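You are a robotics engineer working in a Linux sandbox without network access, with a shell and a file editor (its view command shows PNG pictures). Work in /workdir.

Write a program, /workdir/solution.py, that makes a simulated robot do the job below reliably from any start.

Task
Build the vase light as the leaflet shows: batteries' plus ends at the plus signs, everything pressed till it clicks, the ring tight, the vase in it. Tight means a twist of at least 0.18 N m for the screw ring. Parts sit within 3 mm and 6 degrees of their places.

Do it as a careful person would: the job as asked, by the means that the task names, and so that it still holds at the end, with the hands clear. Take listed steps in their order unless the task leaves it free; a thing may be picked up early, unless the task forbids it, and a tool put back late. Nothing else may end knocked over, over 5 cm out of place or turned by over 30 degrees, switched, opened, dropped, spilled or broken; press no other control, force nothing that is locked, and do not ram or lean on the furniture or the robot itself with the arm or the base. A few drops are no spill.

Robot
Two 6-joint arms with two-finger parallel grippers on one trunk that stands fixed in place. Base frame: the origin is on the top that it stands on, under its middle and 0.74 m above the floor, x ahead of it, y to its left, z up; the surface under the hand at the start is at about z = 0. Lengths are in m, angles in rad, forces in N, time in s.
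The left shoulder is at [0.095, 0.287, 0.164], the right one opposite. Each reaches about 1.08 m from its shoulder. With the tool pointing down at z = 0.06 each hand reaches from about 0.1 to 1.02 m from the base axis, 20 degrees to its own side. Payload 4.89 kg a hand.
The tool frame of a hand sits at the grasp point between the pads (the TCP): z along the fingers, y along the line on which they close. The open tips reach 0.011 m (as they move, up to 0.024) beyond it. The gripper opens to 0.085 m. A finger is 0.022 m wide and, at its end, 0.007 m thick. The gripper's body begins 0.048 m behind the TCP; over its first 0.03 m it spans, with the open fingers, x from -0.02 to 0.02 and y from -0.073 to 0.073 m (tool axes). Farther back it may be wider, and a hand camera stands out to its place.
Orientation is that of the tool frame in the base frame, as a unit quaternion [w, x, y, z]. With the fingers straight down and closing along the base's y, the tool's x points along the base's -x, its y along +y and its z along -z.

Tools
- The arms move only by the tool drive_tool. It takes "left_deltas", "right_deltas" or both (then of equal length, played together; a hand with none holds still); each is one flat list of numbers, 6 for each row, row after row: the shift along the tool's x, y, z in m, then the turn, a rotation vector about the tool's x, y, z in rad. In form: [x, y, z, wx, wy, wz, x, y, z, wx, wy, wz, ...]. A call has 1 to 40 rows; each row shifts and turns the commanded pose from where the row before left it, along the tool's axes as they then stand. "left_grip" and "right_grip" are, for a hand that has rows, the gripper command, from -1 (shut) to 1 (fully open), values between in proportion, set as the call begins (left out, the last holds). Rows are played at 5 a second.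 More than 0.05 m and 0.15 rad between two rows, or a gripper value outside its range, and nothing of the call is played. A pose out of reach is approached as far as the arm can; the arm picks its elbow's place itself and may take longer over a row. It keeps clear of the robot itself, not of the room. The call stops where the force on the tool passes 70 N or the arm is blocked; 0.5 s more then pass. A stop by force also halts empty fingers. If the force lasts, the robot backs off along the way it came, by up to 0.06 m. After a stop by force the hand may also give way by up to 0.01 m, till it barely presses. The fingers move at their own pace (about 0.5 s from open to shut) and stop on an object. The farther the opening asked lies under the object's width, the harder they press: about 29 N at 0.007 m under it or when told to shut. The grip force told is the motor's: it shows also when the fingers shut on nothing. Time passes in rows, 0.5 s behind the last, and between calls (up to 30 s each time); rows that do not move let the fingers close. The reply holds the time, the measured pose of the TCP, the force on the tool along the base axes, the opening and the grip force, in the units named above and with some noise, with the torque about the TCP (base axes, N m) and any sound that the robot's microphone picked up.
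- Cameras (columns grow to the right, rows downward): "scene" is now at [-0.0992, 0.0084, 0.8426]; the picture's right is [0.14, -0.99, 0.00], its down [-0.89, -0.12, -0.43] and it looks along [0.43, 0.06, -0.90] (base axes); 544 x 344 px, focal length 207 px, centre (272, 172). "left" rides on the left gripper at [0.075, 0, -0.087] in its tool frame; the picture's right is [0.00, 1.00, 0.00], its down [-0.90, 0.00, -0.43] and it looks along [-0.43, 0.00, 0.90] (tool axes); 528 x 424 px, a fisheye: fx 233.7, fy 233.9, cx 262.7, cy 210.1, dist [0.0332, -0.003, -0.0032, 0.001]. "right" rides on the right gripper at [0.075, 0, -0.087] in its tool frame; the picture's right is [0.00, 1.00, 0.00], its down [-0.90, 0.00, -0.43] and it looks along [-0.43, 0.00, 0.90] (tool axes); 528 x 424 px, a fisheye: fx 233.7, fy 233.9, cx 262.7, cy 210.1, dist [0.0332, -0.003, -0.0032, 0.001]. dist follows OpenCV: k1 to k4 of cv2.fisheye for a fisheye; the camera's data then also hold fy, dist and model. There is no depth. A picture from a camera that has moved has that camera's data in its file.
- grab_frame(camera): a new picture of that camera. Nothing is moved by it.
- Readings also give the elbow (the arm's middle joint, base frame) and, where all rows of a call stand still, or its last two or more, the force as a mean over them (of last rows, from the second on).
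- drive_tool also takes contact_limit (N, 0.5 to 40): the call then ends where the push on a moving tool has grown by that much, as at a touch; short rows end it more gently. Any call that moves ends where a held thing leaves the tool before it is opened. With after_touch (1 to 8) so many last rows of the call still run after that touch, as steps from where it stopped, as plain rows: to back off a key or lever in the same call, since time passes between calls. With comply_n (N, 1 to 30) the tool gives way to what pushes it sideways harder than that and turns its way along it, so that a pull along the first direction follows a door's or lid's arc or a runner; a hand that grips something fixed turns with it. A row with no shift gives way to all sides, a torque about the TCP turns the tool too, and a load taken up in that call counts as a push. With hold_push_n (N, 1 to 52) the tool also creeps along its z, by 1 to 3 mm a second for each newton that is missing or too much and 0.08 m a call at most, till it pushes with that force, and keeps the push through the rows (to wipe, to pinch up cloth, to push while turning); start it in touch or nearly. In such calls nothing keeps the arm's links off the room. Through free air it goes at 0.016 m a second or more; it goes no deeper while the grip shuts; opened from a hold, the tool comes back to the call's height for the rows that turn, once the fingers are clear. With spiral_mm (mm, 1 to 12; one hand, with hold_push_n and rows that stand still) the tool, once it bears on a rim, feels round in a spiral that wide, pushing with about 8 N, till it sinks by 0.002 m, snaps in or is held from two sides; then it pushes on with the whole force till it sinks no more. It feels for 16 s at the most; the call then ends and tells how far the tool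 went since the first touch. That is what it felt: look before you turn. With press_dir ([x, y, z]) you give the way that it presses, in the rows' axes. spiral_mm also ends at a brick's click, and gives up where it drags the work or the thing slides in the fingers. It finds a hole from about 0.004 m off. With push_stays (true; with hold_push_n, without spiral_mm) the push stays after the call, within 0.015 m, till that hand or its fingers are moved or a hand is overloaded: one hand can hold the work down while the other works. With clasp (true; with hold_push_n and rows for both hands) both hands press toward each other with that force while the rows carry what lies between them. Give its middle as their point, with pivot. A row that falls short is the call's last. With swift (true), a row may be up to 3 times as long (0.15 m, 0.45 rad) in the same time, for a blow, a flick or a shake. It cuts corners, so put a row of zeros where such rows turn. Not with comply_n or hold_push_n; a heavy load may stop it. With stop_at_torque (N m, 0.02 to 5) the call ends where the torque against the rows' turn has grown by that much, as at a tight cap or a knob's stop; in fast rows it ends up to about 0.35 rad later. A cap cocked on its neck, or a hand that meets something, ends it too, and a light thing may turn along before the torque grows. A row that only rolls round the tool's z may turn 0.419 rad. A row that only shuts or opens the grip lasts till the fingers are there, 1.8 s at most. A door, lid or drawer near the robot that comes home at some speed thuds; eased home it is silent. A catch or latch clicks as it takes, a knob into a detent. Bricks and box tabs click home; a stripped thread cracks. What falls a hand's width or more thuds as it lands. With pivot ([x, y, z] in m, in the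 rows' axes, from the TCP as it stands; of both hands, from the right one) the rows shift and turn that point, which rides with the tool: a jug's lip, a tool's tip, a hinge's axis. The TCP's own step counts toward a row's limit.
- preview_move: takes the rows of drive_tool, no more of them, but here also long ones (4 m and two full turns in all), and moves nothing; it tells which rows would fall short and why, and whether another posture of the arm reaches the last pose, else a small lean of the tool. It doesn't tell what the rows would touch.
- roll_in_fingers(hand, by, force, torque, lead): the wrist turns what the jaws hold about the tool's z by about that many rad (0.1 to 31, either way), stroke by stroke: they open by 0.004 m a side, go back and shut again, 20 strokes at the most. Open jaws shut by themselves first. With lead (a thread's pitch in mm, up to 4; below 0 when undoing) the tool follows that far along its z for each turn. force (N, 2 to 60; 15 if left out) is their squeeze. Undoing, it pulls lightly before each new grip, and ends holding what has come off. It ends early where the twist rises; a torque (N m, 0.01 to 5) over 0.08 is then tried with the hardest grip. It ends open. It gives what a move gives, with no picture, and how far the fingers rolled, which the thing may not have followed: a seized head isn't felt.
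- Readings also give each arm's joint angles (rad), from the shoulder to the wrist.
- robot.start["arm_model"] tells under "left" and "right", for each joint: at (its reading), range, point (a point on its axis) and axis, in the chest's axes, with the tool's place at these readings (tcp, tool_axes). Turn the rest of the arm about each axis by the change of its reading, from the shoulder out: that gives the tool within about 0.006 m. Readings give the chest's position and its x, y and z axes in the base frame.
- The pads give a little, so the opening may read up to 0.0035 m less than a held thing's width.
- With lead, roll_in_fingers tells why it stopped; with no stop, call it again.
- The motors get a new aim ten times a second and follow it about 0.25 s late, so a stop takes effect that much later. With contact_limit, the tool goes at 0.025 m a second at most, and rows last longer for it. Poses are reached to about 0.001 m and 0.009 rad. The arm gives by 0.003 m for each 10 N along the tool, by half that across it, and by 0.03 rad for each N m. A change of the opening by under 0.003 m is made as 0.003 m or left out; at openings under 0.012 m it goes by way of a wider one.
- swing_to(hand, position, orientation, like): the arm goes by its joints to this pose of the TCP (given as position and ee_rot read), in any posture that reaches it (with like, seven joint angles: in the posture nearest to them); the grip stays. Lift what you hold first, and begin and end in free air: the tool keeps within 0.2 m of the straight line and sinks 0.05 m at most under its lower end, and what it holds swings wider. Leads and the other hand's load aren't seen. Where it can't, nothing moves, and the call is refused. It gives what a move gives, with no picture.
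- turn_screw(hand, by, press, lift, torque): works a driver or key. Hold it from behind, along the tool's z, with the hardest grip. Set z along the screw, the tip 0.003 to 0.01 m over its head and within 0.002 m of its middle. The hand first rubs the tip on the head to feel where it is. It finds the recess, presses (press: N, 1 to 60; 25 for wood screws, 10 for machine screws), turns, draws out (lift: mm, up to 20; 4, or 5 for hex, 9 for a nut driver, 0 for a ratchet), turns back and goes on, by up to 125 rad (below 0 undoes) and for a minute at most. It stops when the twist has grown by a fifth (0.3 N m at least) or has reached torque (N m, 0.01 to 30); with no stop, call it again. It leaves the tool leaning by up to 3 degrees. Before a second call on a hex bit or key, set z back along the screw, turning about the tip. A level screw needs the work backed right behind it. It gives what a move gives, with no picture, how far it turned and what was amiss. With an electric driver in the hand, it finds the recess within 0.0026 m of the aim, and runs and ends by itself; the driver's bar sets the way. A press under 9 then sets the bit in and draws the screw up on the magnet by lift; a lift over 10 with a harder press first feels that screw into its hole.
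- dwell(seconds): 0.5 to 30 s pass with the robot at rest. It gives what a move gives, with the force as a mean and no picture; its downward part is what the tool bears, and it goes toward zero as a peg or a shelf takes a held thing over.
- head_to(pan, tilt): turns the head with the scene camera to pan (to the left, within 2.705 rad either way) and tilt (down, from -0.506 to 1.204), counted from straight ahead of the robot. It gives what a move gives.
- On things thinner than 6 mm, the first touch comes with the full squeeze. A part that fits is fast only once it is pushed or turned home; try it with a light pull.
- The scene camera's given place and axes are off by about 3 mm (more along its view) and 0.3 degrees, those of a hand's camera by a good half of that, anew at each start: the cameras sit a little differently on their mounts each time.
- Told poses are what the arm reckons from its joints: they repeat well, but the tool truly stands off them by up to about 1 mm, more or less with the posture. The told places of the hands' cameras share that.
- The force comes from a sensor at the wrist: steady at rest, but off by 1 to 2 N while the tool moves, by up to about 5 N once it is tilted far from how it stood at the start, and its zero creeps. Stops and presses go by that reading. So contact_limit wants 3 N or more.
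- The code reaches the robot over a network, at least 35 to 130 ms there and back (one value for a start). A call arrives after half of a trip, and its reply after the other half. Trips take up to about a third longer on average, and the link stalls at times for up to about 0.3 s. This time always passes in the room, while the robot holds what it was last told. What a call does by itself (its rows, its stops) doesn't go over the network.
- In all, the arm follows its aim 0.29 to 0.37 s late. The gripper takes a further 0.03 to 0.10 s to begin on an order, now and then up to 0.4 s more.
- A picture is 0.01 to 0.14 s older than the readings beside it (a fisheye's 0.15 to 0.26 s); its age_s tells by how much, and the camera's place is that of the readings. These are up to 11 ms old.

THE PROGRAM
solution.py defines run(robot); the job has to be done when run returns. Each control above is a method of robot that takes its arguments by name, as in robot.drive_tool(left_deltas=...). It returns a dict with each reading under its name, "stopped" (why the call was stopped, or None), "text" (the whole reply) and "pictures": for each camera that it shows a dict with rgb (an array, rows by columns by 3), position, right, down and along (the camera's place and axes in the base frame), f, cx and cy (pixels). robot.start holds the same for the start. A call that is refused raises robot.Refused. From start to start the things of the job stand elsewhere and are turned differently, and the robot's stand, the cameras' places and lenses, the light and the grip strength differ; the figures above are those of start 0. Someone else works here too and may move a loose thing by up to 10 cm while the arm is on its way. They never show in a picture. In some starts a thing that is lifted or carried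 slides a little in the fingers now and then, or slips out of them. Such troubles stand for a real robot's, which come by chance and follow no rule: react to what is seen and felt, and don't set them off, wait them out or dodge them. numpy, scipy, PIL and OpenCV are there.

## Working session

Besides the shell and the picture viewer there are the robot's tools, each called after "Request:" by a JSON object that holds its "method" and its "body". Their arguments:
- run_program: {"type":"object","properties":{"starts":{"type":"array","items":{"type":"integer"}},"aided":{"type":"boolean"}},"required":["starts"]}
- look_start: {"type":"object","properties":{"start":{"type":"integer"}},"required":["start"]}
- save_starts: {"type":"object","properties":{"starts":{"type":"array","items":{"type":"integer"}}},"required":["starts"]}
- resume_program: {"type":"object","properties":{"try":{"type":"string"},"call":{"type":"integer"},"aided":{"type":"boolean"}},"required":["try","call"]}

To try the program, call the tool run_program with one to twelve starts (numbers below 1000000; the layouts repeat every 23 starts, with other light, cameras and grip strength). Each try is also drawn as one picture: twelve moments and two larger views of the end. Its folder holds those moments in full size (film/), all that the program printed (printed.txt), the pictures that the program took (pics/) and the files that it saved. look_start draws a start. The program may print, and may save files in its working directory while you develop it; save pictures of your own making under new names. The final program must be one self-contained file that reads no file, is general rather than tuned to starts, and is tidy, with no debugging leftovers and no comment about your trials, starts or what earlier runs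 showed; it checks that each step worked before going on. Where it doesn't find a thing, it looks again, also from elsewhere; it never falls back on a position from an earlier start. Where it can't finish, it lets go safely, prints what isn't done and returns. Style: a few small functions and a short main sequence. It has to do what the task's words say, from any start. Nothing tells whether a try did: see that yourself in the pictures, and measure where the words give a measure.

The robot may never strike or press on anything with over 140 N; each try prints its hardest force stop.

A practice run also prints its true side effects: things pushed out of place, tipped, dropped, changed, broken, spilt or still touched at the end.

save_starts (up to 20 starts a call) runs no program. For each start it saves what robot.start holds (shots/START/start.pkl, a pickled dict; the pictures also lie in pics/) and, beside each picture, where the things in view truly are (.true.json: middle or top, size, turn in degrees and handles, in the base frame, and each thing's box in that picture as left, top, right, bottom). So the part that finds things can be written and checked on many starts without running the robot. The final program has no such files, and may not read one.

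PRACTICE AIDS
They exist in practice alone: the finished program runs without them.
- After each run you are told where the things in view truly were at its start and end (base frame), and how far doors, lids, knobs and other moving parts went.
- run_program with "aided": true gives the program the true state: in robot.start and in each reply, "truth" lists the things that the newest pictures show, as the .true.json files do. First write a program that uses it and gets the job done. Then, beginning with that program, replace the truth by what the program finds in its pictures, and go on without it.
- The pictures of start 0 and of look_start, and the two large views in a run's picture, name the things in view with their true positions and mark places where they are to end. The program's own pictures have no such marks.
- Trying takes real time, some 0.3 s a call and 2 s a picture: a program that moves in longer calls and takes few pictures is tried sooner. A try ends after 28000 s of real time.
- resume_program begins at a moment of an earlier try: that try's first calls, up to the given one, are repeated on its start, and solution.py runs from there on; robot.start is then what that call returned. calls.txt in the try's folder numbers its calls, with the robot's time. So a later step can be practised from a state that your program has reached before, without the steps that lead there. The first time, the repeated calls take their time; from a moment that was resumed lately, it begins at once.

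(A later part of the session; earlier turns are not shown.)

Request:
{"method": "run_program", "body": {"starts": [348,349,350,351,352,353,354,355,356,357,358,359]}}

```text
start 348: the program ran to its end; ended at 459 s after 254 calls; force stops 0; side effects: none; picture: runs/055_start348/film.png
truly, at the start (base frame, m): walnut plinth middle [0.5, 0.378, 0.021], turned 144.0 degrees; diffuser cap middle [0.405, 0.142, 0.008], turned 142.0 degrees; orange bud vase middle [0.213, 0.16, 0.058], turned 147.0 degrees; battery middle [0.581, 0.548, 0.015], turned -116.0 degrees; battery middle [0.562, 0.508, 0.015], turned -116.0 degrees; battery cover middle [0.32, 0.469, 0.01], turned 126.0 degrees; lamp puck middle [0.313, 0.256, 0.012], turned 126.0 degrees; screw ring middle [0.116, 0.076, 0.016], turned 75.0 degrees; dimmer knob middle [0.404, 0.559, 0.009], turned -18.0 degrees; leaflet middle [0.484, -0.04, 0.133], turned -146.0 degrees
truly, at the end (base frame, m): walnut plinth middle [0.498, 0.379, 0.021], turned 144.0 degrees; orange bud vase middle [0.441, 0.407, 0.118], turned 99.0 degrees; battery cover middle [0.533, 0.339, 0.037], turned 144.0 degrees; screw ring middle [0.441, 0.406, 0.052], turned -29.0 degrees; dimmer knob middle [0.509, 0.416, 0.039], turned -14.0 degrees; cell holder middle [0.572, 0.529, 0.006], turned -116.0 degrees; leaflet middle [0.484, -0.04, 0.133], turned -146.0 degrees; corner post middle [-0.057, -0.106, 0.054], turned -135.0 degrees; corner post middle [-0.092, -0.141, 0.054], turned -135.0 degrees
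The ring bears a twist of 0.33 N m.
vase: the vase does not go in
The vase light is built.

start 349: the program ran to its end; ended at 449 s after 256 calls; force stops 0; side effects: none; picture: runs/055_start349/film.png
truly, at the start (base frame, m): walnut plinth middle [0.248, -0.095, 0.021], turned -21.0 degrees; diffuser cap middle [0.414, -0.172, 0.008], turned 26.0 degrees; orange bud vase middle [0.393, -0.352, 0.058], turned 9.0 degrees; battery middle [0.217, 0.249, 0.015], turned -97.0 degrees; battery middle [0.212, 0.205, 0.015], turned -97.0 degrees; battery cover middle [0.2, 0.428, 0.01], turned -87.0 degrees; lamp puck middle [0.211, 0.053, 0.012], turned -147.0 degrees; screw ring middle [0.05, -0.129, 0.016], turned -169.0 degrees; dimmer knob middle [0.325, 0.402, 0.009], turned -62.0 degrees; leaflet middle [0.634, -0.122, 0.133], turned -99.0 degrees; cell holder middle [0.215, 0.228, 0.006], turned -97.0 degrees
truly, at the end (base frame, m): walnut plinth middle [0.254, -0.075, 0.021], turned -41.0 degrees; diffuser cap middle [0.308, -0.107, 0.05], turned 0.0 degrees; orange bud vase middle [0.308, -0.107, 0.118], turned 14.0 degrees; battery cover middle [0.223, -0.032, 0.037], turned -41.0 degrees; lamp puck middle [0.309, -0.107, 0.041], turned 127.0 degrees; screw ring middle [0.309, -0.107, 0.052], turned 7.0 degrees; dimmer knob middle [0.239, -0.11, 0.039], turned 153.0 degrees; leaflet middle [0.634, -0.122, 0.133], turned -99.0 degrees
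The ring bears a twist of 0.07 N m.
The ring bears a twist of 0.31 N m.
The vase light is built.

start 350: the program ran to its end; ended at 519 s after 281 calls; force stops 0; side effects: none; picture: runs/055_start350/film.png
truly, at the start (base frame, m): walnut plinth middle [0.325, 0.311, 0.021], turned -51.0 degrees; diffuser cap middle [0.316, 0.124, 0.008], turned 101.0 degrees; orange bud vase middle [0.207, -0.108, 0.058], turned 54.0 degrees; battery middle [0.429, 0.559, 0.015], turned -110.0 degrees; battery middle [0.414, 0.517, 0.015], turned -110.0 degrees; battery cover middle [0.242, 0.606, 0.01], turned -4.0 degrees; lamp puck middle [0.114, 0.215, 0.012], turned 172.0 degrees; screw ring middle [0.128, 0.014, 0.016], turned -178.0 degrees; dimmer knob middle [0.277, 0.493, 0.009], turned -161.0 degrees; leaflet middle [0.612, 0.182, 0.133], turned -77.0 degrees; corner post middle [0.285, -0.265, 0.054], turned -90.0 degrees; cell holder middle [0.422, 0.539, 0.006], turned -110.0 degrees
truly, at the end (base frame, m): walnut plinth middle [0.324, 0.312, 0.021], turned -53.0 degrees; diffuser cap middle [0.371, 0.27, 0.05], turned 168.0 degrees; orange bud vase middle [0.371, 0.269, 0.118], turned 76.0 degrees; battery cover middle [0.303, 0.361, 0.037], turned -53.0 degrees; screw ring middle [0.371, 0.27, 0.052], turned -136.0 degrees; dimmer knob middle [0.303, 0.281, 0.039], turned 69.0 degrees; leaflet middle [0.612, 0.182, 0.133], turned -77.0 degrees; cell holder middle [0.422, 0.539, 0.006], turned -110.0 degrees
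second battery: the second battery is not in the fingers
The ring bears a twist of 0.36 N m.
The vase light is built.

start 351: the program ran to its end; ended at 562 s after 287 calls; force stops 0; side effects: none; picture: runs/055_start351/film.png
truly, at the start (base frame, m): walnut plinth middle [0.23, 0.377, 0.021], turned -138.0 degrees; diffuser cap middle [0.058, 0.299, 0.008], turned 121.0 degrees; orange bud vase middle [0.212, 0.018, 0.058], turned -68.0 degrees; battery middle [0.308, 0.66, 0.015], turned -75.0 degrees; battery middle [0.319, 0.617, 0.015], turned -75.0 degrees; battery cover middle [0.112, 0.628, 0.01], turned 14.0 degrees; lamp puck middle [0.244, 0.195, 0.012], turned -107.0 degrees; screw ring middle [0.086, 0.145, 0.016], turned 63.0 degrees; dimmer knob middle [0.171, 0.772, 0.009], turned -83.0 degrees; lantern roof middle [0.41, -0.27, 0.028], turned -90.0 degrees; corner post middle [0.285, -0.265, 0.054], turned -90.0 degrees; corner post middle [0.285, -0.315, 0.054], turned -90.0 degrees; corner post middle [0.285, -0.215, 0.054], turned -90.0 degrees; cell holder middle [0.313, 0.64, 0.006], turned -75.0 degrees; corner post middle [0.285, -0.165, 0.054], turned -90.0 degrees
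truly, at the end (base frame, m): walnut plinth middle [0.267, 0.38, 0.021], turned -153.0 degrees; diffuser cap middle [0.058, 0.299, 0.008], turned 121.0 degrees; orange bud vase middle [0.212, 0.018, 0.058], turned -68.0 degrees; battery middle [0.308, 0.66, 0.015], turned -75.0 degrees; battery middle [0.378, 0.355, 0.021], turned -22.0 degrees; battery cover middle [0.112, 0.628, 0.01], turned 14.0 degrees; lamp puck middle [0.244, 0.195, 0.012], turned -107.0 degrees; screw ring middle [0.086, 0.145, 0.016], turned 63.0 degrees; dimmer knob middle [0.171, 0.772, 0.009], turned -83.0 degrees; corner post middle [0.285, -0.165, 0.054], turned -90.0 degrees; dome nut middle [0.208, -0.16, 0.009], turned -90.0 degrees; corner post middle [0.285, -0.215, 0.054], turned -90.0 degrees; dome nut middle [0.208, -0.215, 0.009], turned -90.0 degrees; corner post middle [0.285, -0.265, 0.054], turned -90.0 degrees; dome nut middle [0.208, -0.27, 0.009], turned -90.0 degrees
first battery: the first battery is not in the fingers
first battery: the first battery is not seen
first battery: the first battery is not seen
first battery: the first battery is not seen
first battery: the first battery is not seen
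first battery: the first battery is not seen
first battery: the first battery is not seen
first battery: the first battery is not seen
first battery: the first battery is not seen
first battery: the first battery is not seen
first battery: the first battery is not seen
first battery: the first battery is not seen
Not in place: first battery, second battery, battery cover, lamp puck, diffuser cap, screw ring, dimmer knob, vase

start 352: the program ran to its end; ended at 585 s after 306 calls; force stops 0; side effects: none; picture: runs/055_start352/film.png
truly, at the start (base frame, m): walnut plinth middle [0.284, 0.398, 0.021], turned -58.0 degrees; diffuser cap middle [0.414, 0.176, 0.008], turned 105.0 degrees; orange bud vase middle [0.119, -0.05, 0.058], turned -54.0 degrees; battery middle [0.616, 0.538, 0.015], turned -129.0 degrees; battery middle [0.588, 0.503, 0.015], turned -129.0 degrees; battery cover middle [0.531, 0.331, 0.01], turned -31.0 degrees; lamp puck middle [0.276, 0.043, 0.012], turned 179.0 degrees; screw ring middle [0.112, 0.067, 0.016], turned -85.0 degrees; dimmer knob middle [0.41, 0.495, 0.009], turned 143.0 degrees; leaflet middle [0.506, 0.034, 0.133], turned -128.0 degrees; cell holder middle [0.603, 0.521, 0.006], turned -129.0 degrees
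truly, at the end (base frame, m): walnut plinth middle [0.275, 0.334, 0.021], turned -91.0 degrees; diffuser cap middle [0.285, 0.272, 0.05], turned 134.0 degrees; orange bud vase middle [0.286, 0.271, 0.118], turned -100.0 degrees; battery cover middle [0.288, 0.386, 0.037], turned -91.0 degrees; screw ring middle [0.286, 0.272, 0.052], turned 133.0 degrees; dimmer knob middle [0.239, 0.323, 0.039], turned 117.0 degrees; leaflet middle [0.506, 0.034, 0.133], turned -128.0 degrees
first battery: the fingers don't get down beside the plinth
The ring bears a twist of 0.36 N m.
The vase light is built.

start 353: the program ran to its end; ended at 408 s after 211 calls; force stops 0; side effects: none; picture: runs/055_start353/film.png
truly, at the start (base frame, m): walnut plinth middle [0.192, -0.048, 0.021], turned 95.0 degrees; diffuser cap middle [0.298, -0.245, 0.008], turned -106.0 degrees; orange bud vase middle [0.3, -0.402, 0.058], turned -179.0 degrees; battery middle [0.336, 0.256, 0.015], turned -93.0 degrees; battery middle [0.334, 0.212, 0.015], turned -93.0 degrees; battery cover middle [0.221, 0.172, 0.01], turned -110.0 degrees; lamp puck middle [0.126, -0.232, 0.012], turned -93.0 degrees; screw ring middle [0.05, -0.172, 0.016], turned -112.0 degrees; dimmer knob middle [0.265, 0.34, 0.009], turned 165.0 degrees; leaflet middle [0.624, -0.115, 0.133], turned -98.0 degrees; cell holder middle [0.335, 0.235, 0.006], turned -93.0 degrees
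truly, at the end (base frame, m): walnut plinth middle [0.191, -0.047, 0.021], turned 94.0 degrees; diffuser cap middle [0.175, 0.014, 0.05], turned -117.0 degrees; orange bud vase middle [0.175, 0.015, 0.118], turned 159.0 degrees; battery cover middle [0.182, -0.1, 0.037], turned -87.0 degrees; screw ring middle [0.175, 0.014, 0.052], turned 91.0 degrees; dimmer knob middle [0.226, -0.033, 0.039], turned -146.0 degrees; cell holder middle [0.335, 0.235, 0.006], turned -93.0 degrees
The ring bears a twist of 0.37 N m.
The vase light is built.

start 354: the program ran to its end; ended at 482 s after 254 calls; force stops 0; side effects: none; picture: runs/055_start354/film.png
truly, at the start (base frame, m): walnut plinth middle [0.36, 0.372, 0.021], turned 112.0 degrees; diffuser cap middle [0.263, 0.148, 0.008], turned -89.0 degrees; orange bud vase middle [0.107, 0.117, 0.058], turned 28.0 degrees; battery middle [0.562, 0.536, 0.015], turned -112.0 degrees; battery middle [0.546, 0.496, 0.015], turned -112.0 degrees; battery cover middle [0.291, 0.622, 0.01], turned -86.0 degrees; lamp puck middle [0.135, 0.264, 0.012], turned -41.0 degrees; screw ring middle [0.026, 0.252, 0.016], turned 161.0 degrees; dimmer knob middle [0.494, 0.424, 0.009], turned -66.0 degrees; leaflet middle [0.503, -0.033, 0.133], turned -140.0 degrees; cell holder middle [0.554, 0.517, 0.006], turned -112.0 degrees
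truly, at the end (base frame, m): walnut plinth middle [0.36, 0.373, 0.021], turned 112.0 degrees; orange bud vase middle [0.326, 0.426, 0.118], turned -159.0 degrees; battery cover middle [0.369, 0.32, 0.037], turned -68.0 degrees; screw ring middle [0.326, 0.426, 0.052], turned 157.0 degrees; dimmer knob middle [0.389, 0.397, 0.039], turned 0.0 degrees; leaflet middle [0.503, -0.033, 0.133], turned -140.0 degrees; cell holder middle [0.554, 0.517, 0.006], turned -112.0 degrees
The ring bears a twist of 0.63 N m.
The vase light is built.

start 355: the program ran to its end; ended at 453 s after 253 calls; force stops 0; side effects: none; picture: runs/055_start355/film.png
truly, at the start (base frame, m): walnut plinth middle [0.397, 0.303, 0.021], turned 16.0 degrees; diffuser cap middle [0.194, 0.365, 0.008], turned -25.0 degrees; orange bud vase middle [0.282, 0.136, 0.058], turned -24.0 degrees; battery middle [0.618, 0.395, 0.015], turned -144.0 degrees; battery middle [0.582, 0.37, 0.015], turned -144.0 degrees; battery cover middle [0.612, 0.56, 0.01], turned 152.0 degrees; lamp puck middle [0.032, 0.125, 0.012], turned 8.0 degrees; screw ring middle [0.089, 0.273, 0.016], turned -88.0 degrees; dimmer knob middle [0.301, 0.503, 0.009], turned -23.0 degrees; leaflet middle [0.525, -0.01, 0.133], turned -132.0 degrees; cell holder middle [0.601, 0.383, 0.006], turned -144.0 degrees
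truly, at the end (base frame, m): walnut plinth middle [0.397, 0.303, 0.021], turned 15.0 degrees; orange bud vase middle [0.454, 0.331, 0.118], turned -24.0 degrees; battery cover middle [0.344, 0.301, 0.037], turned 16.0 degrees; screw ring middle [0.454, 0.331, 0.052], turned 70.0 degrees; dimmer knob middle [0.418, 0.271, 0.039], turned -132.0 degrees; cell holder middle [0.601, 0.383, 0.006], turned -144.0 degrees; corner post middle [-0.057, -0.106, 0.054], turned -135.0 degrees; leaflet middle [0.525, -0.01, 0.133], turned -132.0 degrees; corner post middle [-0.092, -0.141, 0.054], turned -135.0 degrees
The ring bears a twist of 0.36 N m.
The vase light is built.

start 356: the program ran to its end; ended at 393 s after 229 calls; force stops 0; side effects: none; picture: runs/055_start356/film.png
truly, at the start (base frame, m): walnut plinth middle [0.183, -0.095, 0.021], turned 29.0 degrees; diffuser cap middle [0.353, -0.071, 0.008], turned 121.0 degrees; orange bud vase middle [0.356, -0.31, 0.058], turned 142.0 degrees; battery middle [0.357, 0.225, 0.015], turned -86.0 degrees; battery middle [0.36, 0.181, 0.015], turned -86.0 degrees; battery cover middle [0.196, 0.269, 0.01], turned -11.0 degrees; lamp puck middle [0.413, -0.187, 0.012], turned -125.0 degrees; screw ring middle [0.245, -0.477, 0.016], turned -128.0 degrees; dimmer knob middle [0.461, 0.063, 0.009], turned -80.0 degrees; leaflet middle [0.605, -0.226, 0.133], turned -91.0 degrees; cell holder middle [0.358, 0.204, 0.006], turned -86.0 degrees
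truly, at the end (base frame, m): walnut plinth middle [0.183, -0.093, 0.021], turned 29.0 degrees; orange bud vase middle [0.231, -0.053, 0.118], turned 156.0 degrees; battery cover middle [0.131, -0.107, 0.037], turned 28.0 degrees; screw ring middle [0.231, -0.052, 0.052], turned 71.0 degrees; dimmer knob middle [0.211, -0.118, 0.039], turned -111.0 degrees; cell holder middle [0.358, 0.204, 0.006], turned -86.0 degrees
The ring bears a twist of 0.46 N m.
The vase light is built.

start 357: the program ran to its end; ended at 430 s after 251 calls; force stops 0; side effects: none; picture: runs/055_start357/film.png
truly, at the start (base frame, m): walnut plinth middle [0.23, -0.274, 0.021], turned -4.0 degrees; diffuser cap middle [0.287, -0.483, 0.008], turned 149.0 degrees; orange bud vase middle [0.411, -0.393, 0.058], turned 126.0 degrees; battery middle [0.069, 0.192, 0.015], turned -37.0 degrees; battery middle [0.104, 0.165, 0.015], turned -37.0 degrees; battery cover middle [0.163, -0.047, 0.01], turned -120.0 degrees; lamp puck middle [0.452, -0.241, 0.012], turned 20.0 degrees; screw ring middle [0.441, -0.484, 0.016], turned 127.0 degrees; dimmer knob middle [0.082, -0.173, 0.009], turned -163.0 degrees; corner post middle [0.601, -0.552, 0.054], turned -45.0 degrees; corner post middle [0.636, -0.587, 0.054], turned -45.0 degrees; corner post middle [0.672, -0.622, 0.054], turned -45.0 degrees; leaflet middle [0.538, -0.012, 0.133], turned -38.0 degrees; dome nut middle [0.543, -0.603, 0.009], turned -45.0 degrees; dome nut middle [0.582, -0.641, 0.009], turned -45.0 degrees; post holder middle [0.654, -0.605, 0.012], turned -45.0 degrees
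truly, at the end (base frame, m): walnut plinth middle [0.23, -0.273, 0.021], turned -5.0 degrees; diffuser cap middle [0.292, -0.267, 0.049], turned 86.0 degrees; orange bud vase middle [0.293, -0.268, 0.118], turned 136.0 degrees; battery cover middle [0.179, -0.257, 0.037], turned -5.0 degrees; screw ring middle [0.292, -0.267, 0.052], turned -158.0 degrees; dimmer knob middle [0.238, -0.31, 0.039], turned 162.0 degrees; leaflet middle [0.538, -0.012, 0.133], turned -38.0 degrees
The ring bears a twist of 0.46 N m.
The vase light is built.

start 358: the program ran to its end; ended at 433 s after 253 calls; force stops 0; side effects: none; picture: runs/055_start358/film.png
truly, at the start (base frame, m): walnut plinth middle [0.356, 0.337, 0.021], turned -117.0 degrees; diffuser cap middle [0.16, 0.228, 0.008], turned -71.0 degrees; orange bud vase middle [0.242, 0.04, 0.058], turned 70.0 degrees; battery middle [0.61, 0.427, 0.015], turned -145.0 degrees; battery middle [0.573, 0.402, 0.015], turned -145.0 degrees; battery cover middle [0.347, 0.581, 0.01], turned -54.0 degrees; lamp puck middle [0.21, 0.262, 0.012], turned 140.0 degrees; screw ring middle [0.073, 0.169, 0.016], turned -25.0 degrees; dimmer knob middle [0.585, 0.555, 0.009], turned -80.0 degrees; leaflet middle [0.522, 0.027, 0.133], turned -121.0 degrees; cell holder middle [0.593, 0.415, 0.006], turned -145.0 degrees
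truly, at the end (base frame, m): walnut plinth middle [0.355, 0.337, 0.021], turned -117.0 degrees; diffuser cap middle [0.338, 0.276, 0.049], turned -8.0 degrees; orange bud vase middle [0.337, 0.277, 0.118], turned 58.0 degrees; battery cover middle [0.389, 0.378, 0.037], turned -117.0 degrees; screw ring middle [0.338, 0.276, 0.052], turned 8.0 degrees; dimmer knob middle [0.317, 0.342, 0.039], turned -29.0 degrees; leaflet middle [0.522, 0.027, 0.133], turned -121.0 degrees; cell holder middle [0.592, 0.415, 0.006], turned -145.0 degrees
first battery: it is not home
diffuser cap: the diffuser cap does not go in
The ring bears a twist of 0.54 N m.
dimmer knob: it is not home
The vase light is built.

start 359: the program ran to its end; ended at 369 s after 207 calls; force stops 0; side effects: none; picture: runs/055_start359/film.png
truly, at the start (base frame, m): walnut plinth middle [0.347, 0.206, 0.021], turned -135.0 degrees; diffuser cap middle [0.203, 0.133, 0.008], turned -125.0 degrees; orange bud vase middle [0.071, 0.115, 0.058], turned 80.0 degrees; battery middle [0.668, 0.399, 0.015], turned -100.0 degrees; battery middle [0.66, 0.356, 0.015], turned -100.0 degrees; battery cover middle [0.257, 0.394, 0.01], turned 81.0 degrees; lamp puck middle [0.122, 0.02, 0.012], turned -137.0 degrees; screw ring middle [0.186, 0.31, 0.016], turned 128.0 degrees; dimmer knob middle [0.53, 0.596, 0.009], turned -16.0 degrees; leaflet middle [0.483, 0.002, 0.133], turned -140.0 degrees; cell holder middle [0.664, 0.379, 0.006], turned -100.0 degrees
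truly, at the end (base frame, m): walnut plinth middle [0.347, 0.206, 0.021], turned -135.0 degrees; orange bud vase middle [0.312, 0.154, 0.118], turned 80.0 degrees; battery cover middle [0.392, 0.234, 0.037], turned 45.0 degrees; screw ring middle [0.312, 0.153, 0.052], turned 150.0 degrees; dimmer knob middle [0.313, 0.223, 0.039], turned -90.0 degrees; leaflet middle [0.483, 0.002, 0.133], turned -140.0 degrees; corner post middle [-0.057, -0.106, 0.054], turned -135.0 degrees; corner post middle [-0.092, -0.141, 0.054], turned -135.0 degrees
The ring bears a twist of 0.34 N m.
The vase light is built.
```

```bash
cd /workdir; ls; ls runs | tail -15; wc -l solution.py; diff solution.py /tmp/final_v6.py && echo same; ls runs/055_start351
```

```text
dev
log.txt
pics
runs
shots
solution.py
src
src_v1
src_v2
src_v3
src_v4
src_v5
src_v6
start0
tab.py
054_start335
054_start339
054_start342
055_start348
055_start349
055_start350
055_start351
055_start352
055_start353
055_start354
055_start355
055_start356
055_start357
055_start358
055_start359
1664 solution.py
same
calls.txt
film
film.png
pics
printed.txt
solution.py
```

```bash
cd /workdir; cat src/e_room.py
```

```text
# ---------------------------------------------------------------------------- what stands where

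# How sure a picture has to be of a part in a new place; the parts that are easiest to tell come first.
SURE = {PLINTH: 0.55, VASE: 0.42, RING: 0.5, COVER: 0.6, BATTERY: 0.55, SECOND_BATTERY: 0.55,
        PUCK: 0.6, CAP: 0.6, KNOB: 0.58}
CLUTTER_HEIGHT = 0.11
OWN_GROUND = 0.17   # this far round the kit's parts, nothing else stands on the table


class Room:
    def __init__(self, robot):
        self.robot = robot
        self.arms = []
        self.table = self.leaflet = None
        self.places = {}        # the poses of the loose parts, as far as they are known
        self.first_seen = {}    # where they stood at first
        self.last_seen = {}     # where the lost ones were
        self.fitted = []
        self.jammed = None      # a part that lies in its place, but would not be pressed home
        self.snags = []         # blocks where a fingertip ran into something
        self.barred = {}        # for each hand, joints that turned out not to be reachable
        self.bare = np.zeros(TABLE_GRID.shape[:2], bool)
        self.holder = self.bare.copy()      # where the batteries' holder stands, which looks like wood

    def leaflet_block(self):
        """The leaflet without its lowest strip, against which a part may have rolled."""
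        return self.leaflet @ LEAFLET_LEAN @ pose(0.05, 0, 0.025), (0.1, 0.43, 0.285), 0.0

    def blocks(self, without=()):
        """All that the arms have to keep clear of; leaving out the plinth also leaves out what is fitted on it."""
        walls = [(self.table @ pose(0.52, 0, -1), (1.0, 6.0, 3.0), 0.0),
                 (self.table @ pose(0, 0.8, -1), (6.0, 1.0, 3.0), 0.0)]
        places = {part: place for part, place in self.places.items() if part not in without}
        if PLINTH in places:
            places.update({part: part.on(places[PLINTH]) for part in self.fitted})
        parts = [part.block(place) for part, place in places.items()]
        return CAMERA_POST + [self.leaflet_block()] + walls + self.snags + parts

    def gap_to_strange(self, spheres):
        """For each set of spheres, the smallest gap to what may stand beyond the kit's own ground."""
        within = [OWN_GROUND - norm(spheres[..., :2] - place[:2, 3], axis=-1) for place in self.first_seen.values()]
        return (np.max([spheres[..., 2] - CLUTTER_HEIGHT, *within], axis=0) - spheres[..., 3]).min(-1)

    def bare_spots(self, radius):
        """The points on the kit's own ground that have nothing within this radius."""
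        disc = cv2.getStructuringElement(cv2.MORPH_ELLIPSE, (2 * round(radius / CELL) + 1,) * 2)
        spots = TABLE_GRID[cv2.filter2D(np.float32(self.bare), -1, disc / disc.sum()) > 0.98]
        spheres = np.insert(spots + 0.01 * UP, 3, radius, axis=1)[:, None]
        return spots[(gap_to_blocks(spheres, self.blocks()) > 0) & (self.gap_to_strange(spheres) > 0.01)]

    def may_have_landed(self, part, place):
        """Whether a lost part may lie here: where the table was bare or, if it stands upright, among the kit."""
        among_kit = not part.tipped and any(apart(place, other) < OWN_GROUND for other in self.first_seen.values())
        return among_kit or place[2, 3] > ON_PLINTH or blurred(self.bare, 0.01 / CELL)[cells_of(place[:3, 3])] > 0.25

    def can_slide(self, way):
        """Whether the plinth can go through these poses, over the bare table, and end well clear of all things."""
        rim = np.array([[x, y, 0.015] for x in np.linspace(-0.1, 0.1, 17) for y in np.linspace(-0.055, 0.055, 9)])
        points = transformed(np.array([self.places[PLINTH], *way]), rim)
        gaps = gap_to_blocks(np.insert(points, 3, 0.0, axis=2), self.blocks(without=[PLINTH]))
        beyond = (np.abs(transformed(inv(self.places[PLINTH]), points[-1])[:, :2]) > [0.125, 0.08]).any(1)
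        is_clear = gaps[1:].min() > np.clip(gaps[0] - 0.002, 0.003, 0.033) and gaps[-1] > 0.03
        return is_clear and self.bare[cells_of(points[-1, beyond])].all()

    def is_in_seat(self, part):
        """Whether a loose part lies in its place on the plinth."""
        if part not in self.places or PLINTH not in self.places:
            return False
        off = step_between(part.on(self.places[PLINTH]), self.places[part])
        turn = 0 if part.is_round else np.sin(off[5]) if part == COVER else off[5]
        return norm(off[:2]) < 0.005 and abs(off[2] - part.rests / 2) < part.rests / 2 + 0.005 and abs(turn) < 0.15

    def is_by_plinth(self, part):
        """Whether a part lies on the table so near to the plinth that this may be in the fingers' way."""
        if PLINTH not in self.places or self.places[part][2, 3] > ON_PLINTH:
            return False
        ball = np.append(self.places[part][:3, 3], norm(part.size[:2]) / 2 + 0.02)
        return gap_to_blocks(ball[None, None], [PLINTH.block(self.places[PLINTH])])[0] < 0

    def is_perched(self, part):
        """Whether a part leans on something, or has fallen on the batteries' holder, where it may lie at any slant."""
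        point = self.places[part][:3, 3]
        is_on_holder = self.was_lost(part) and self.holder[cells_of(point)] and IN_HOLDER != point[2] < 2 * ON_HOLDER
        return is_on_holder or is_aslant(self.places[part])

    def lost(self, part, near):
        self.places.pop(part, None)
        self.last_seen[part.forms[0]] = near

    def form_of(self, part):
        """The part as it was last seen to stand or lie."""
        return next((form for form in part.forms if form in self.places), part)

    def arm_solids(self, looking=None):
        balls = np.vstack([arm.spheres()[0, :HAND.start if arm is looking else None] for arm in self.arms])
        return [ball[:3] + BALL * (ball[3] + 0.004) for ball in balls]

    def map_bare_table(self, picture):
        for part, place in self.places.items():
            if part.kind == "battery" and place[2, 3] == IN_HOLDER:
                self.holder |= norm(TABLE_GRID - place[:3, 3], axis=2) < 0.05
        self.bare = (self.bare | (picture.map_of("wood") > 0.7)) & ~self.holder

    def view_of(self, picture, part):
        """The picture, but if it is for the plinth, without what lies loose on it."""
        on_it = [block_solid(*other.block(place), margin=0.004)
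                 for other, place in self.places.items() if place[2, 3] > ON_PLINTH]
        return picture.without(on_it) if part == PLINTH and on_it else picture

    def can_be(self, part, place):
        """False for a place inside the plinth or in the air, or where what is fitted may look like the part."""
        if part == PLINTH or PLINTH not in self.places or is_aslant(place):
            return True
        plinth = self.places[PLINTH]
        if part == SECOND_BATTERY and BATTERY in self.fitted:
            if norm(step_between(BATTERY.on(plinth), place) * [0.7, 1, 0, 0, 0, 0.03]) < 0.011:
                return False
        if part.tipped and COVER in self.fitted and is_over(place, COVER.block(COVER.on(plinth))):
            return False
        return (place[2, 3] > ON_PLINTH) == is_over(place, PLINTH.block(plinth)) or self.holder[cells_of(place[:3, 3])]

    def find(self, picture, part, guess):
        """Like find_part, but only where the part can be."""
        sure, place = find_part(self.view_of(picture, part), part, guess, self.fitted if part == PLINTH else ())
        return sure * self.can_be(part, place), place

    def was_lost(self, part):
        return part.forms[0] in self.last_seen

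    def guesses(self, picture, part):
        """Where the picture may show the part: anywhere on the table, and if it was lost, also on the plinth."""
        is_battery, was_lost = part.kind == "battery", self.was_lost(part)
        height = IN_HOLDER if is_battery and not was_lost else 0.0
        guesses = [best_guess(self.view_of(picture, part), part, height, self.blocks(without=part.forms))]
        if is_battery and was_lost and guesses[0] is not None and self.holder[cells_of(guesses[0][:3, 3])]:
            guesses[0][2, 3] = IN_HOLDER / 2
        if was_lost and part != PLINTH and PLINTH in self.places:
            plinth = self.places[PLINTH]
            taken = [other.block(other.on(plinth)) for other in self.fitted if other != COVER or part.tipped]
            on_it = best_guess(picture, part, 0.022 if is_battery else 0.03, taken)
            if on_it is not None:       # or it lies beside the plinth, farther along the same line of sight
                beside = picture.at_height(on_it, 0.0)
                guesses += [on_it] if is_over(beside, PLINTH.block(plinth)) else [on_it, beside]
            if not part.tipped:
                guesses.append(part.on(plinth) @ pose(z=part.rests))
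        return [guess for guess in guesses if guess is not None]

    def find_anew(self, picture, part):
        """Like find, but wherever the part may be."""
        others = [(place, 0.6 * min(part.size[1], other.size[1]))
                  for other, place in self.places.items() if other != part and PLINTH not in (part, other)]
        turns = spins(12 if part.tipped == 1 else 1)
        finds = [self.find(picture, part, guess @ turn) for guess in self.guesses(picture, part) for turn in turns]
        finds = [(sure, place) for sure, place in finds
                 if picture.in_view(part, place) > 0.6 and all(apart(place, other) > gap for other, gap in others)
                 and (part.forms[0] not in self.first_seen or self.may_have_landed(part, place))]
        return max(finds, key=sureness, default=(0, None))

    def follow_up(self, picture, part, found):
        """For a part that shows badly in its place: the better of that find and a new one, if it is good enough."""
        anew = self.find_anew(picture, part)
        if anew[0] > found[0] and not (part.tipped and apart(anew[1], found[1]) < 0.012):
            found = anew
        if found[0] > SURE[part.forms[0]] * (0.6 if apart(found[1], self.places[part]) < 0.12 else 1):
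            self.places[part] = found[1]
            return True
        return False

    def discover(self, picture, part):
        """Looks all over the picture for a part whose place isn't known; a lost one may lie any way up."""
        forms = part.forms if self.was_lost(part) else [part]
        sure, place, form = max([(*self.find_anew(picture, form), form) for form in forms], key=sureness)
        if part == COVER and self.was_lost(part) and 0.2 < sure < SURE[part]:
            sure, place, form = find_cover(picture, place)
        if sure > SURE[part]:
            self.places[form] = place
            self.first_seen.setdefault(part, place)

    def notice(self, picture, wanted=None):
        """Takes the places of the loose parts from a picture; gives the known ones that it shows."""
        away = self.fitted + [arm.load.forms[0] for arm in self.arms if arm.load]
        finds = {part: self.find(picture, part, place) for part, place in self.places.items()
                 if part == wanted or picture.in_view(part, place) > 0.5}
        seen = [part for part in finds if finds[part][0] > SURE[part.forms[0]]]
        self.places.update({part: finds[part][1] for part in seen})
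        for part in [self.form_of(part) for part in SURE if part not in away]:
            if part not in self.places:
                self.discover(picture, part)
            elif part in finds and part not in seen and self.follow_up(picture, part, finds[part]):
                seen.append(part)
        self.map_bare_table(picture)
        return seen

    def locate(self, arm, part, closely=False):
        """Looks from where the hand stands; tells whether the part is there as it was. If not seen, it is lost."""
        picture, place = arm.look(), self.places[part]
        if closely and self.was_lost(part) and part.kind in ("cover", *UPTURNED_WEIGHT):
            heights = (0, ON_HOLDER) if self.is_perched(part) else (place[2, 3],)
            sure, found, form = find_form(picture, part, [picture.at_height(place, height) for height in heights])
            if sure > 0.4:
                del self.places[part]
                self.places[form] = found
                return form == part
        if part not in self.notice(picture, part):
            self.lost(part, place)
        return part in self.places

    def shows_vase(self, arm):
        """Whether the vase's colour shows over the ring, if faintly, as the ring shines through it."""
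        return arm.look().likeness(marks_of(VASE)[:1], VASE.on(self.places[PLINTH])[None])[0] > 0.19

    def look_at(self, arms, point):
        """Takes a picture from high over this point, with the hand that gets there best."""
        cameras = np.array([pose(point[0, 3] + x, point[1, 3] + y, z) for z in (0.3, 0.36)
                            for x in np.linspace(-0.1, 0.1, 5) for y in np.linspace(-0.1, 0.1, 5)])
        tools = (cameras[:, None] @ spins(12) @ TOOL_DOWN @ pose(-0.04)).reshape(-1, 4, 4)
        off = norm((tools @ pose(0.04))[:, :2, 3] - point[:2, 3], axis=1)
        merit = np.array([arm.rate(tools[:, None], self.blocks(), OPEN, arm.load) - 10 * off for arm in arms])
        if np.isfinite(merit).any():
            which, best = np.unravel_index(np.argmax(merit + RANDOM.uniform(0, 0.3, merit.shape)), merit.shape)
            arms[which].travel([tools[best]], None if arms[which].load else OPEN)
            self.notice(arms[which].look())

    def viewpoints(self):
        return [self.leaflet @ pose(-ahead, left) for ahead, left in
                [(0.26, 0.36), (0.26, -0.08), (0.42, 0.14), (0.1, 0.2), (0.45, 0.5), (0.42, -0.25), (0.05, 0.55)]]

    def survey(self, tried):
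        """Finds the table and the leaflet with the head's camera, and then the parts in front of the leaflet."""
        for arm in self.arms:
            arm.rise(arm.aim[2, 3] + (0.02 if tried else 0.1))
        if tried:
            pan, tilt = self.robot.start["head pan, tilt"]
            self.robot.head_to(pan=pan - 0.15 * tried * (-1) ** tried, tilt=tilt)
        shot = self.robot.grab_frame(camera="scene")["pictures"]["scene"]
        scene = Picture(shot, told_camera(shot), self.arm_solids())
        self.table = find_table(scene)
        self.leaflet = find_leaflet(scene, self.table)
        self.map_bare_table(scene)
        for arm in self.arms:
            arm.retreat = arm_shape(arm.hand, arm.stands()[-1:])[1][0, TRUNK]
        for point in self.viewpoints()[:2]:
            self.look_at(self.arms, point)

    def search(self, arms, part):
        """The part's pose; if it isn't known, looks for it from one place after another."""
        points = self.viewpoints()
        if part in self.last_seen:
            near = self.last_seen[part]
            points = [near] + sorted(points + [near], key=lambda point: apart(point, near))
        for point in points:
            if self.form_of(part) not in self.places:
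                self.look_at(arms, point)
        if part not in self.places:
            raise Trouble(f"the {part.name} " + ("has fallen over" if self.form_of(part).tipped else "is not seen"))
        return self.places[part]
```

```bash
cd /workdir; cat src/b_kit.py; cat runs/055_start351/printed.txt
```

```text
# ---------------------------------------------------------------------------- the kit

@dataclass(frozen=True)
class Part:
    name: str
    size: tuple             # length, width, height
    corner: float           # radius of the outline's corners
    grip_at: tuple          # where the TCP stands to hold it
    handle: tuple           # length and width of what the fingers close on
    seat: tuple = ()        # x, y, z and yaw of its place, in the plinth's frame
    rests: float = 0        # how high over its place it rests before it is pressed or screwed in
    tipped: float = 0       # 1 if it lies on its side, with x pointing to its top; 2 if it stands on its head

    @property
    def kind(self):
        return self.name.split()[-1]

    @property
    def clicks(self):
        return self.kind in ("battery", "cover", "puck", "knob")

    @property
    def is_round(self):
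        return self.size[0] == self.size[1]

    @property
    def forms(self):
        """The part upright, and in each of the ways that it can lie after a fall."""
        return FORMS[self.name]

    def width_in(self, grip):
        return norm(grip[:2, 1] * self.handle)

    def opening_for(self, grip):
        return self.width_in(grip) + 0.013

    def on(self, plinth):
        return plinth @ pose(*self.seat)

    def block(self, place):
        return place, self.size, self.corner


def tipped(part, quarters):
    """A round part after a fall by so many quarter turns."""
    width, _, height = part.size
    if quarters == 1:
        part = replace(part, size=(height, width, width), corner=0.003, handle=(height, width))
    return replace(part, grip_at=(0, 0, max(part.size[2], 0.031) / 2 + 0.016), tipped=quarters)


def turned_up(part, form):
    """The frame of a less tipped form in that of a fallen part."""
    return pose(z=part.size[2] / 2, pitch=(part.tipped - form.tipped) * np.pi / 2) @ pose(z=-form.size[2] / 2)


COLLAR, SHAFT, BAY = (0.062, 0.012), (0.012, -0.036), (-0.052, 0.012)
BAY_SIZE = (0.08, 0.0537, 0.018)
PLINTH = Part("plinth", (0.2, 0.11, 0.03), 0.008, (*COLLAR, 0.054), (0.051, 0.051))
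# A battery's x points to its plus end.
BATTERY = Part("first battery", (0.05, 0.014, 0.014), 0, (0, 0, 0.028), (0.05, 0.014),
               (-0.068, 0.0126, 0.012, np.pi / 2), 0.004)
SECOND_BATTERY = replace(BATTERY, name="second battery", seat=(-0.036, 0.0126, 0.012, np.pi / 2))
COVER = Part("battery cover", (0.086, 0.061, 0.019), 0.004, (0, 0, 0.032), (0.03, 0.014), (*BAY, 0.027), 0.0015)
PUCK = Part("lamp puck", (0.032, 0.032, 0.023), 0.016, (0, 0, 0.037), (0.032, 0.032), (*COLLAR, 0.03), 0.009)
CAP = Part("diffuser cap", (0.041, 0.041, 0.015), 0.0205, (0, 0, 0.026), (0.041, 0.041), (*COLLAR, 0.042))
RING = Part("screw ring", (0.056, 0.056, 0.032), 0.028, (0, 0, 0.028), (0.055, 0.055), (*COLLAR, 0.036), 0.004)
KNOB = Part("dimmer knob", (0.022, 0.022, 0.017), 0.011, (0, 0, 0.027), (0.021, 0.021), (*SHAFT, 0.03), 0.0015)
VASE = Part("vase", (0.056, 0.056, 0.115), 0.028, (0, 0, 0.11), (0.034, 0.034), (*COLLAR, 0.06))
STEPS = [BATTERY, SECOND_BATTERY, COVER, PUCK, CAP, RING, KNOB, VASE]
FORMS = {part.name: [part] for part in (PLINTH, BATTERY, SECOND_BATTERY)}
FORMS |= {part.name: [part, tipped(part, 1), tipped(part, 2)] for part in (PUCK, CAP, RING, KNOB)}
FORMS[COVER.name] = [COVER, replace(COVER, grip_at=(0, 0, 0.029), handle=COVER.size[:2], tipped=2)]
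FORMS[VASE.name] = [VASE, replace(tipped(VASE, 1), grip_at=(-0.015, 0, 0.038))]
# Stood on its end and leaning over this far, the cover tips the right way up when it is let go.
LEANING_COVER = replace(COVER, size=(0.1, 0.061, 0.086), tipped=0.88)
THREAD_PITCH, THREAD_ANGLE = 0.002, 4 * np.pi
IN_HOLDER = 0.008   # how high the batteries lie in their holder
ON_HOLDER = 0.011   # how high the holder is
ON_PLINTH = 0.009   # what lies higher than this lies on the plinth
LEAFLET_LEAN = pose(pitch=0.52)

first battery: the first battery is not in the fingers
first battery: the first battery is not seen
first battery: the first battery is not seen
first battery: the first battery is not seen
first battery: the first battery is not seen
first battery: the first battery is not seen
first battery: the first battery is not seen
first battery: the first battery is not seen
first battery: the first battery is not seen
first battery: the first battery is not seen
first battery: the first battery is not seen
first battery: the first battery is not seen
Not in place: first battery, second battery, battery cover, lamp puck, diffuser cap, screw ring, dimmer knob, vase
```

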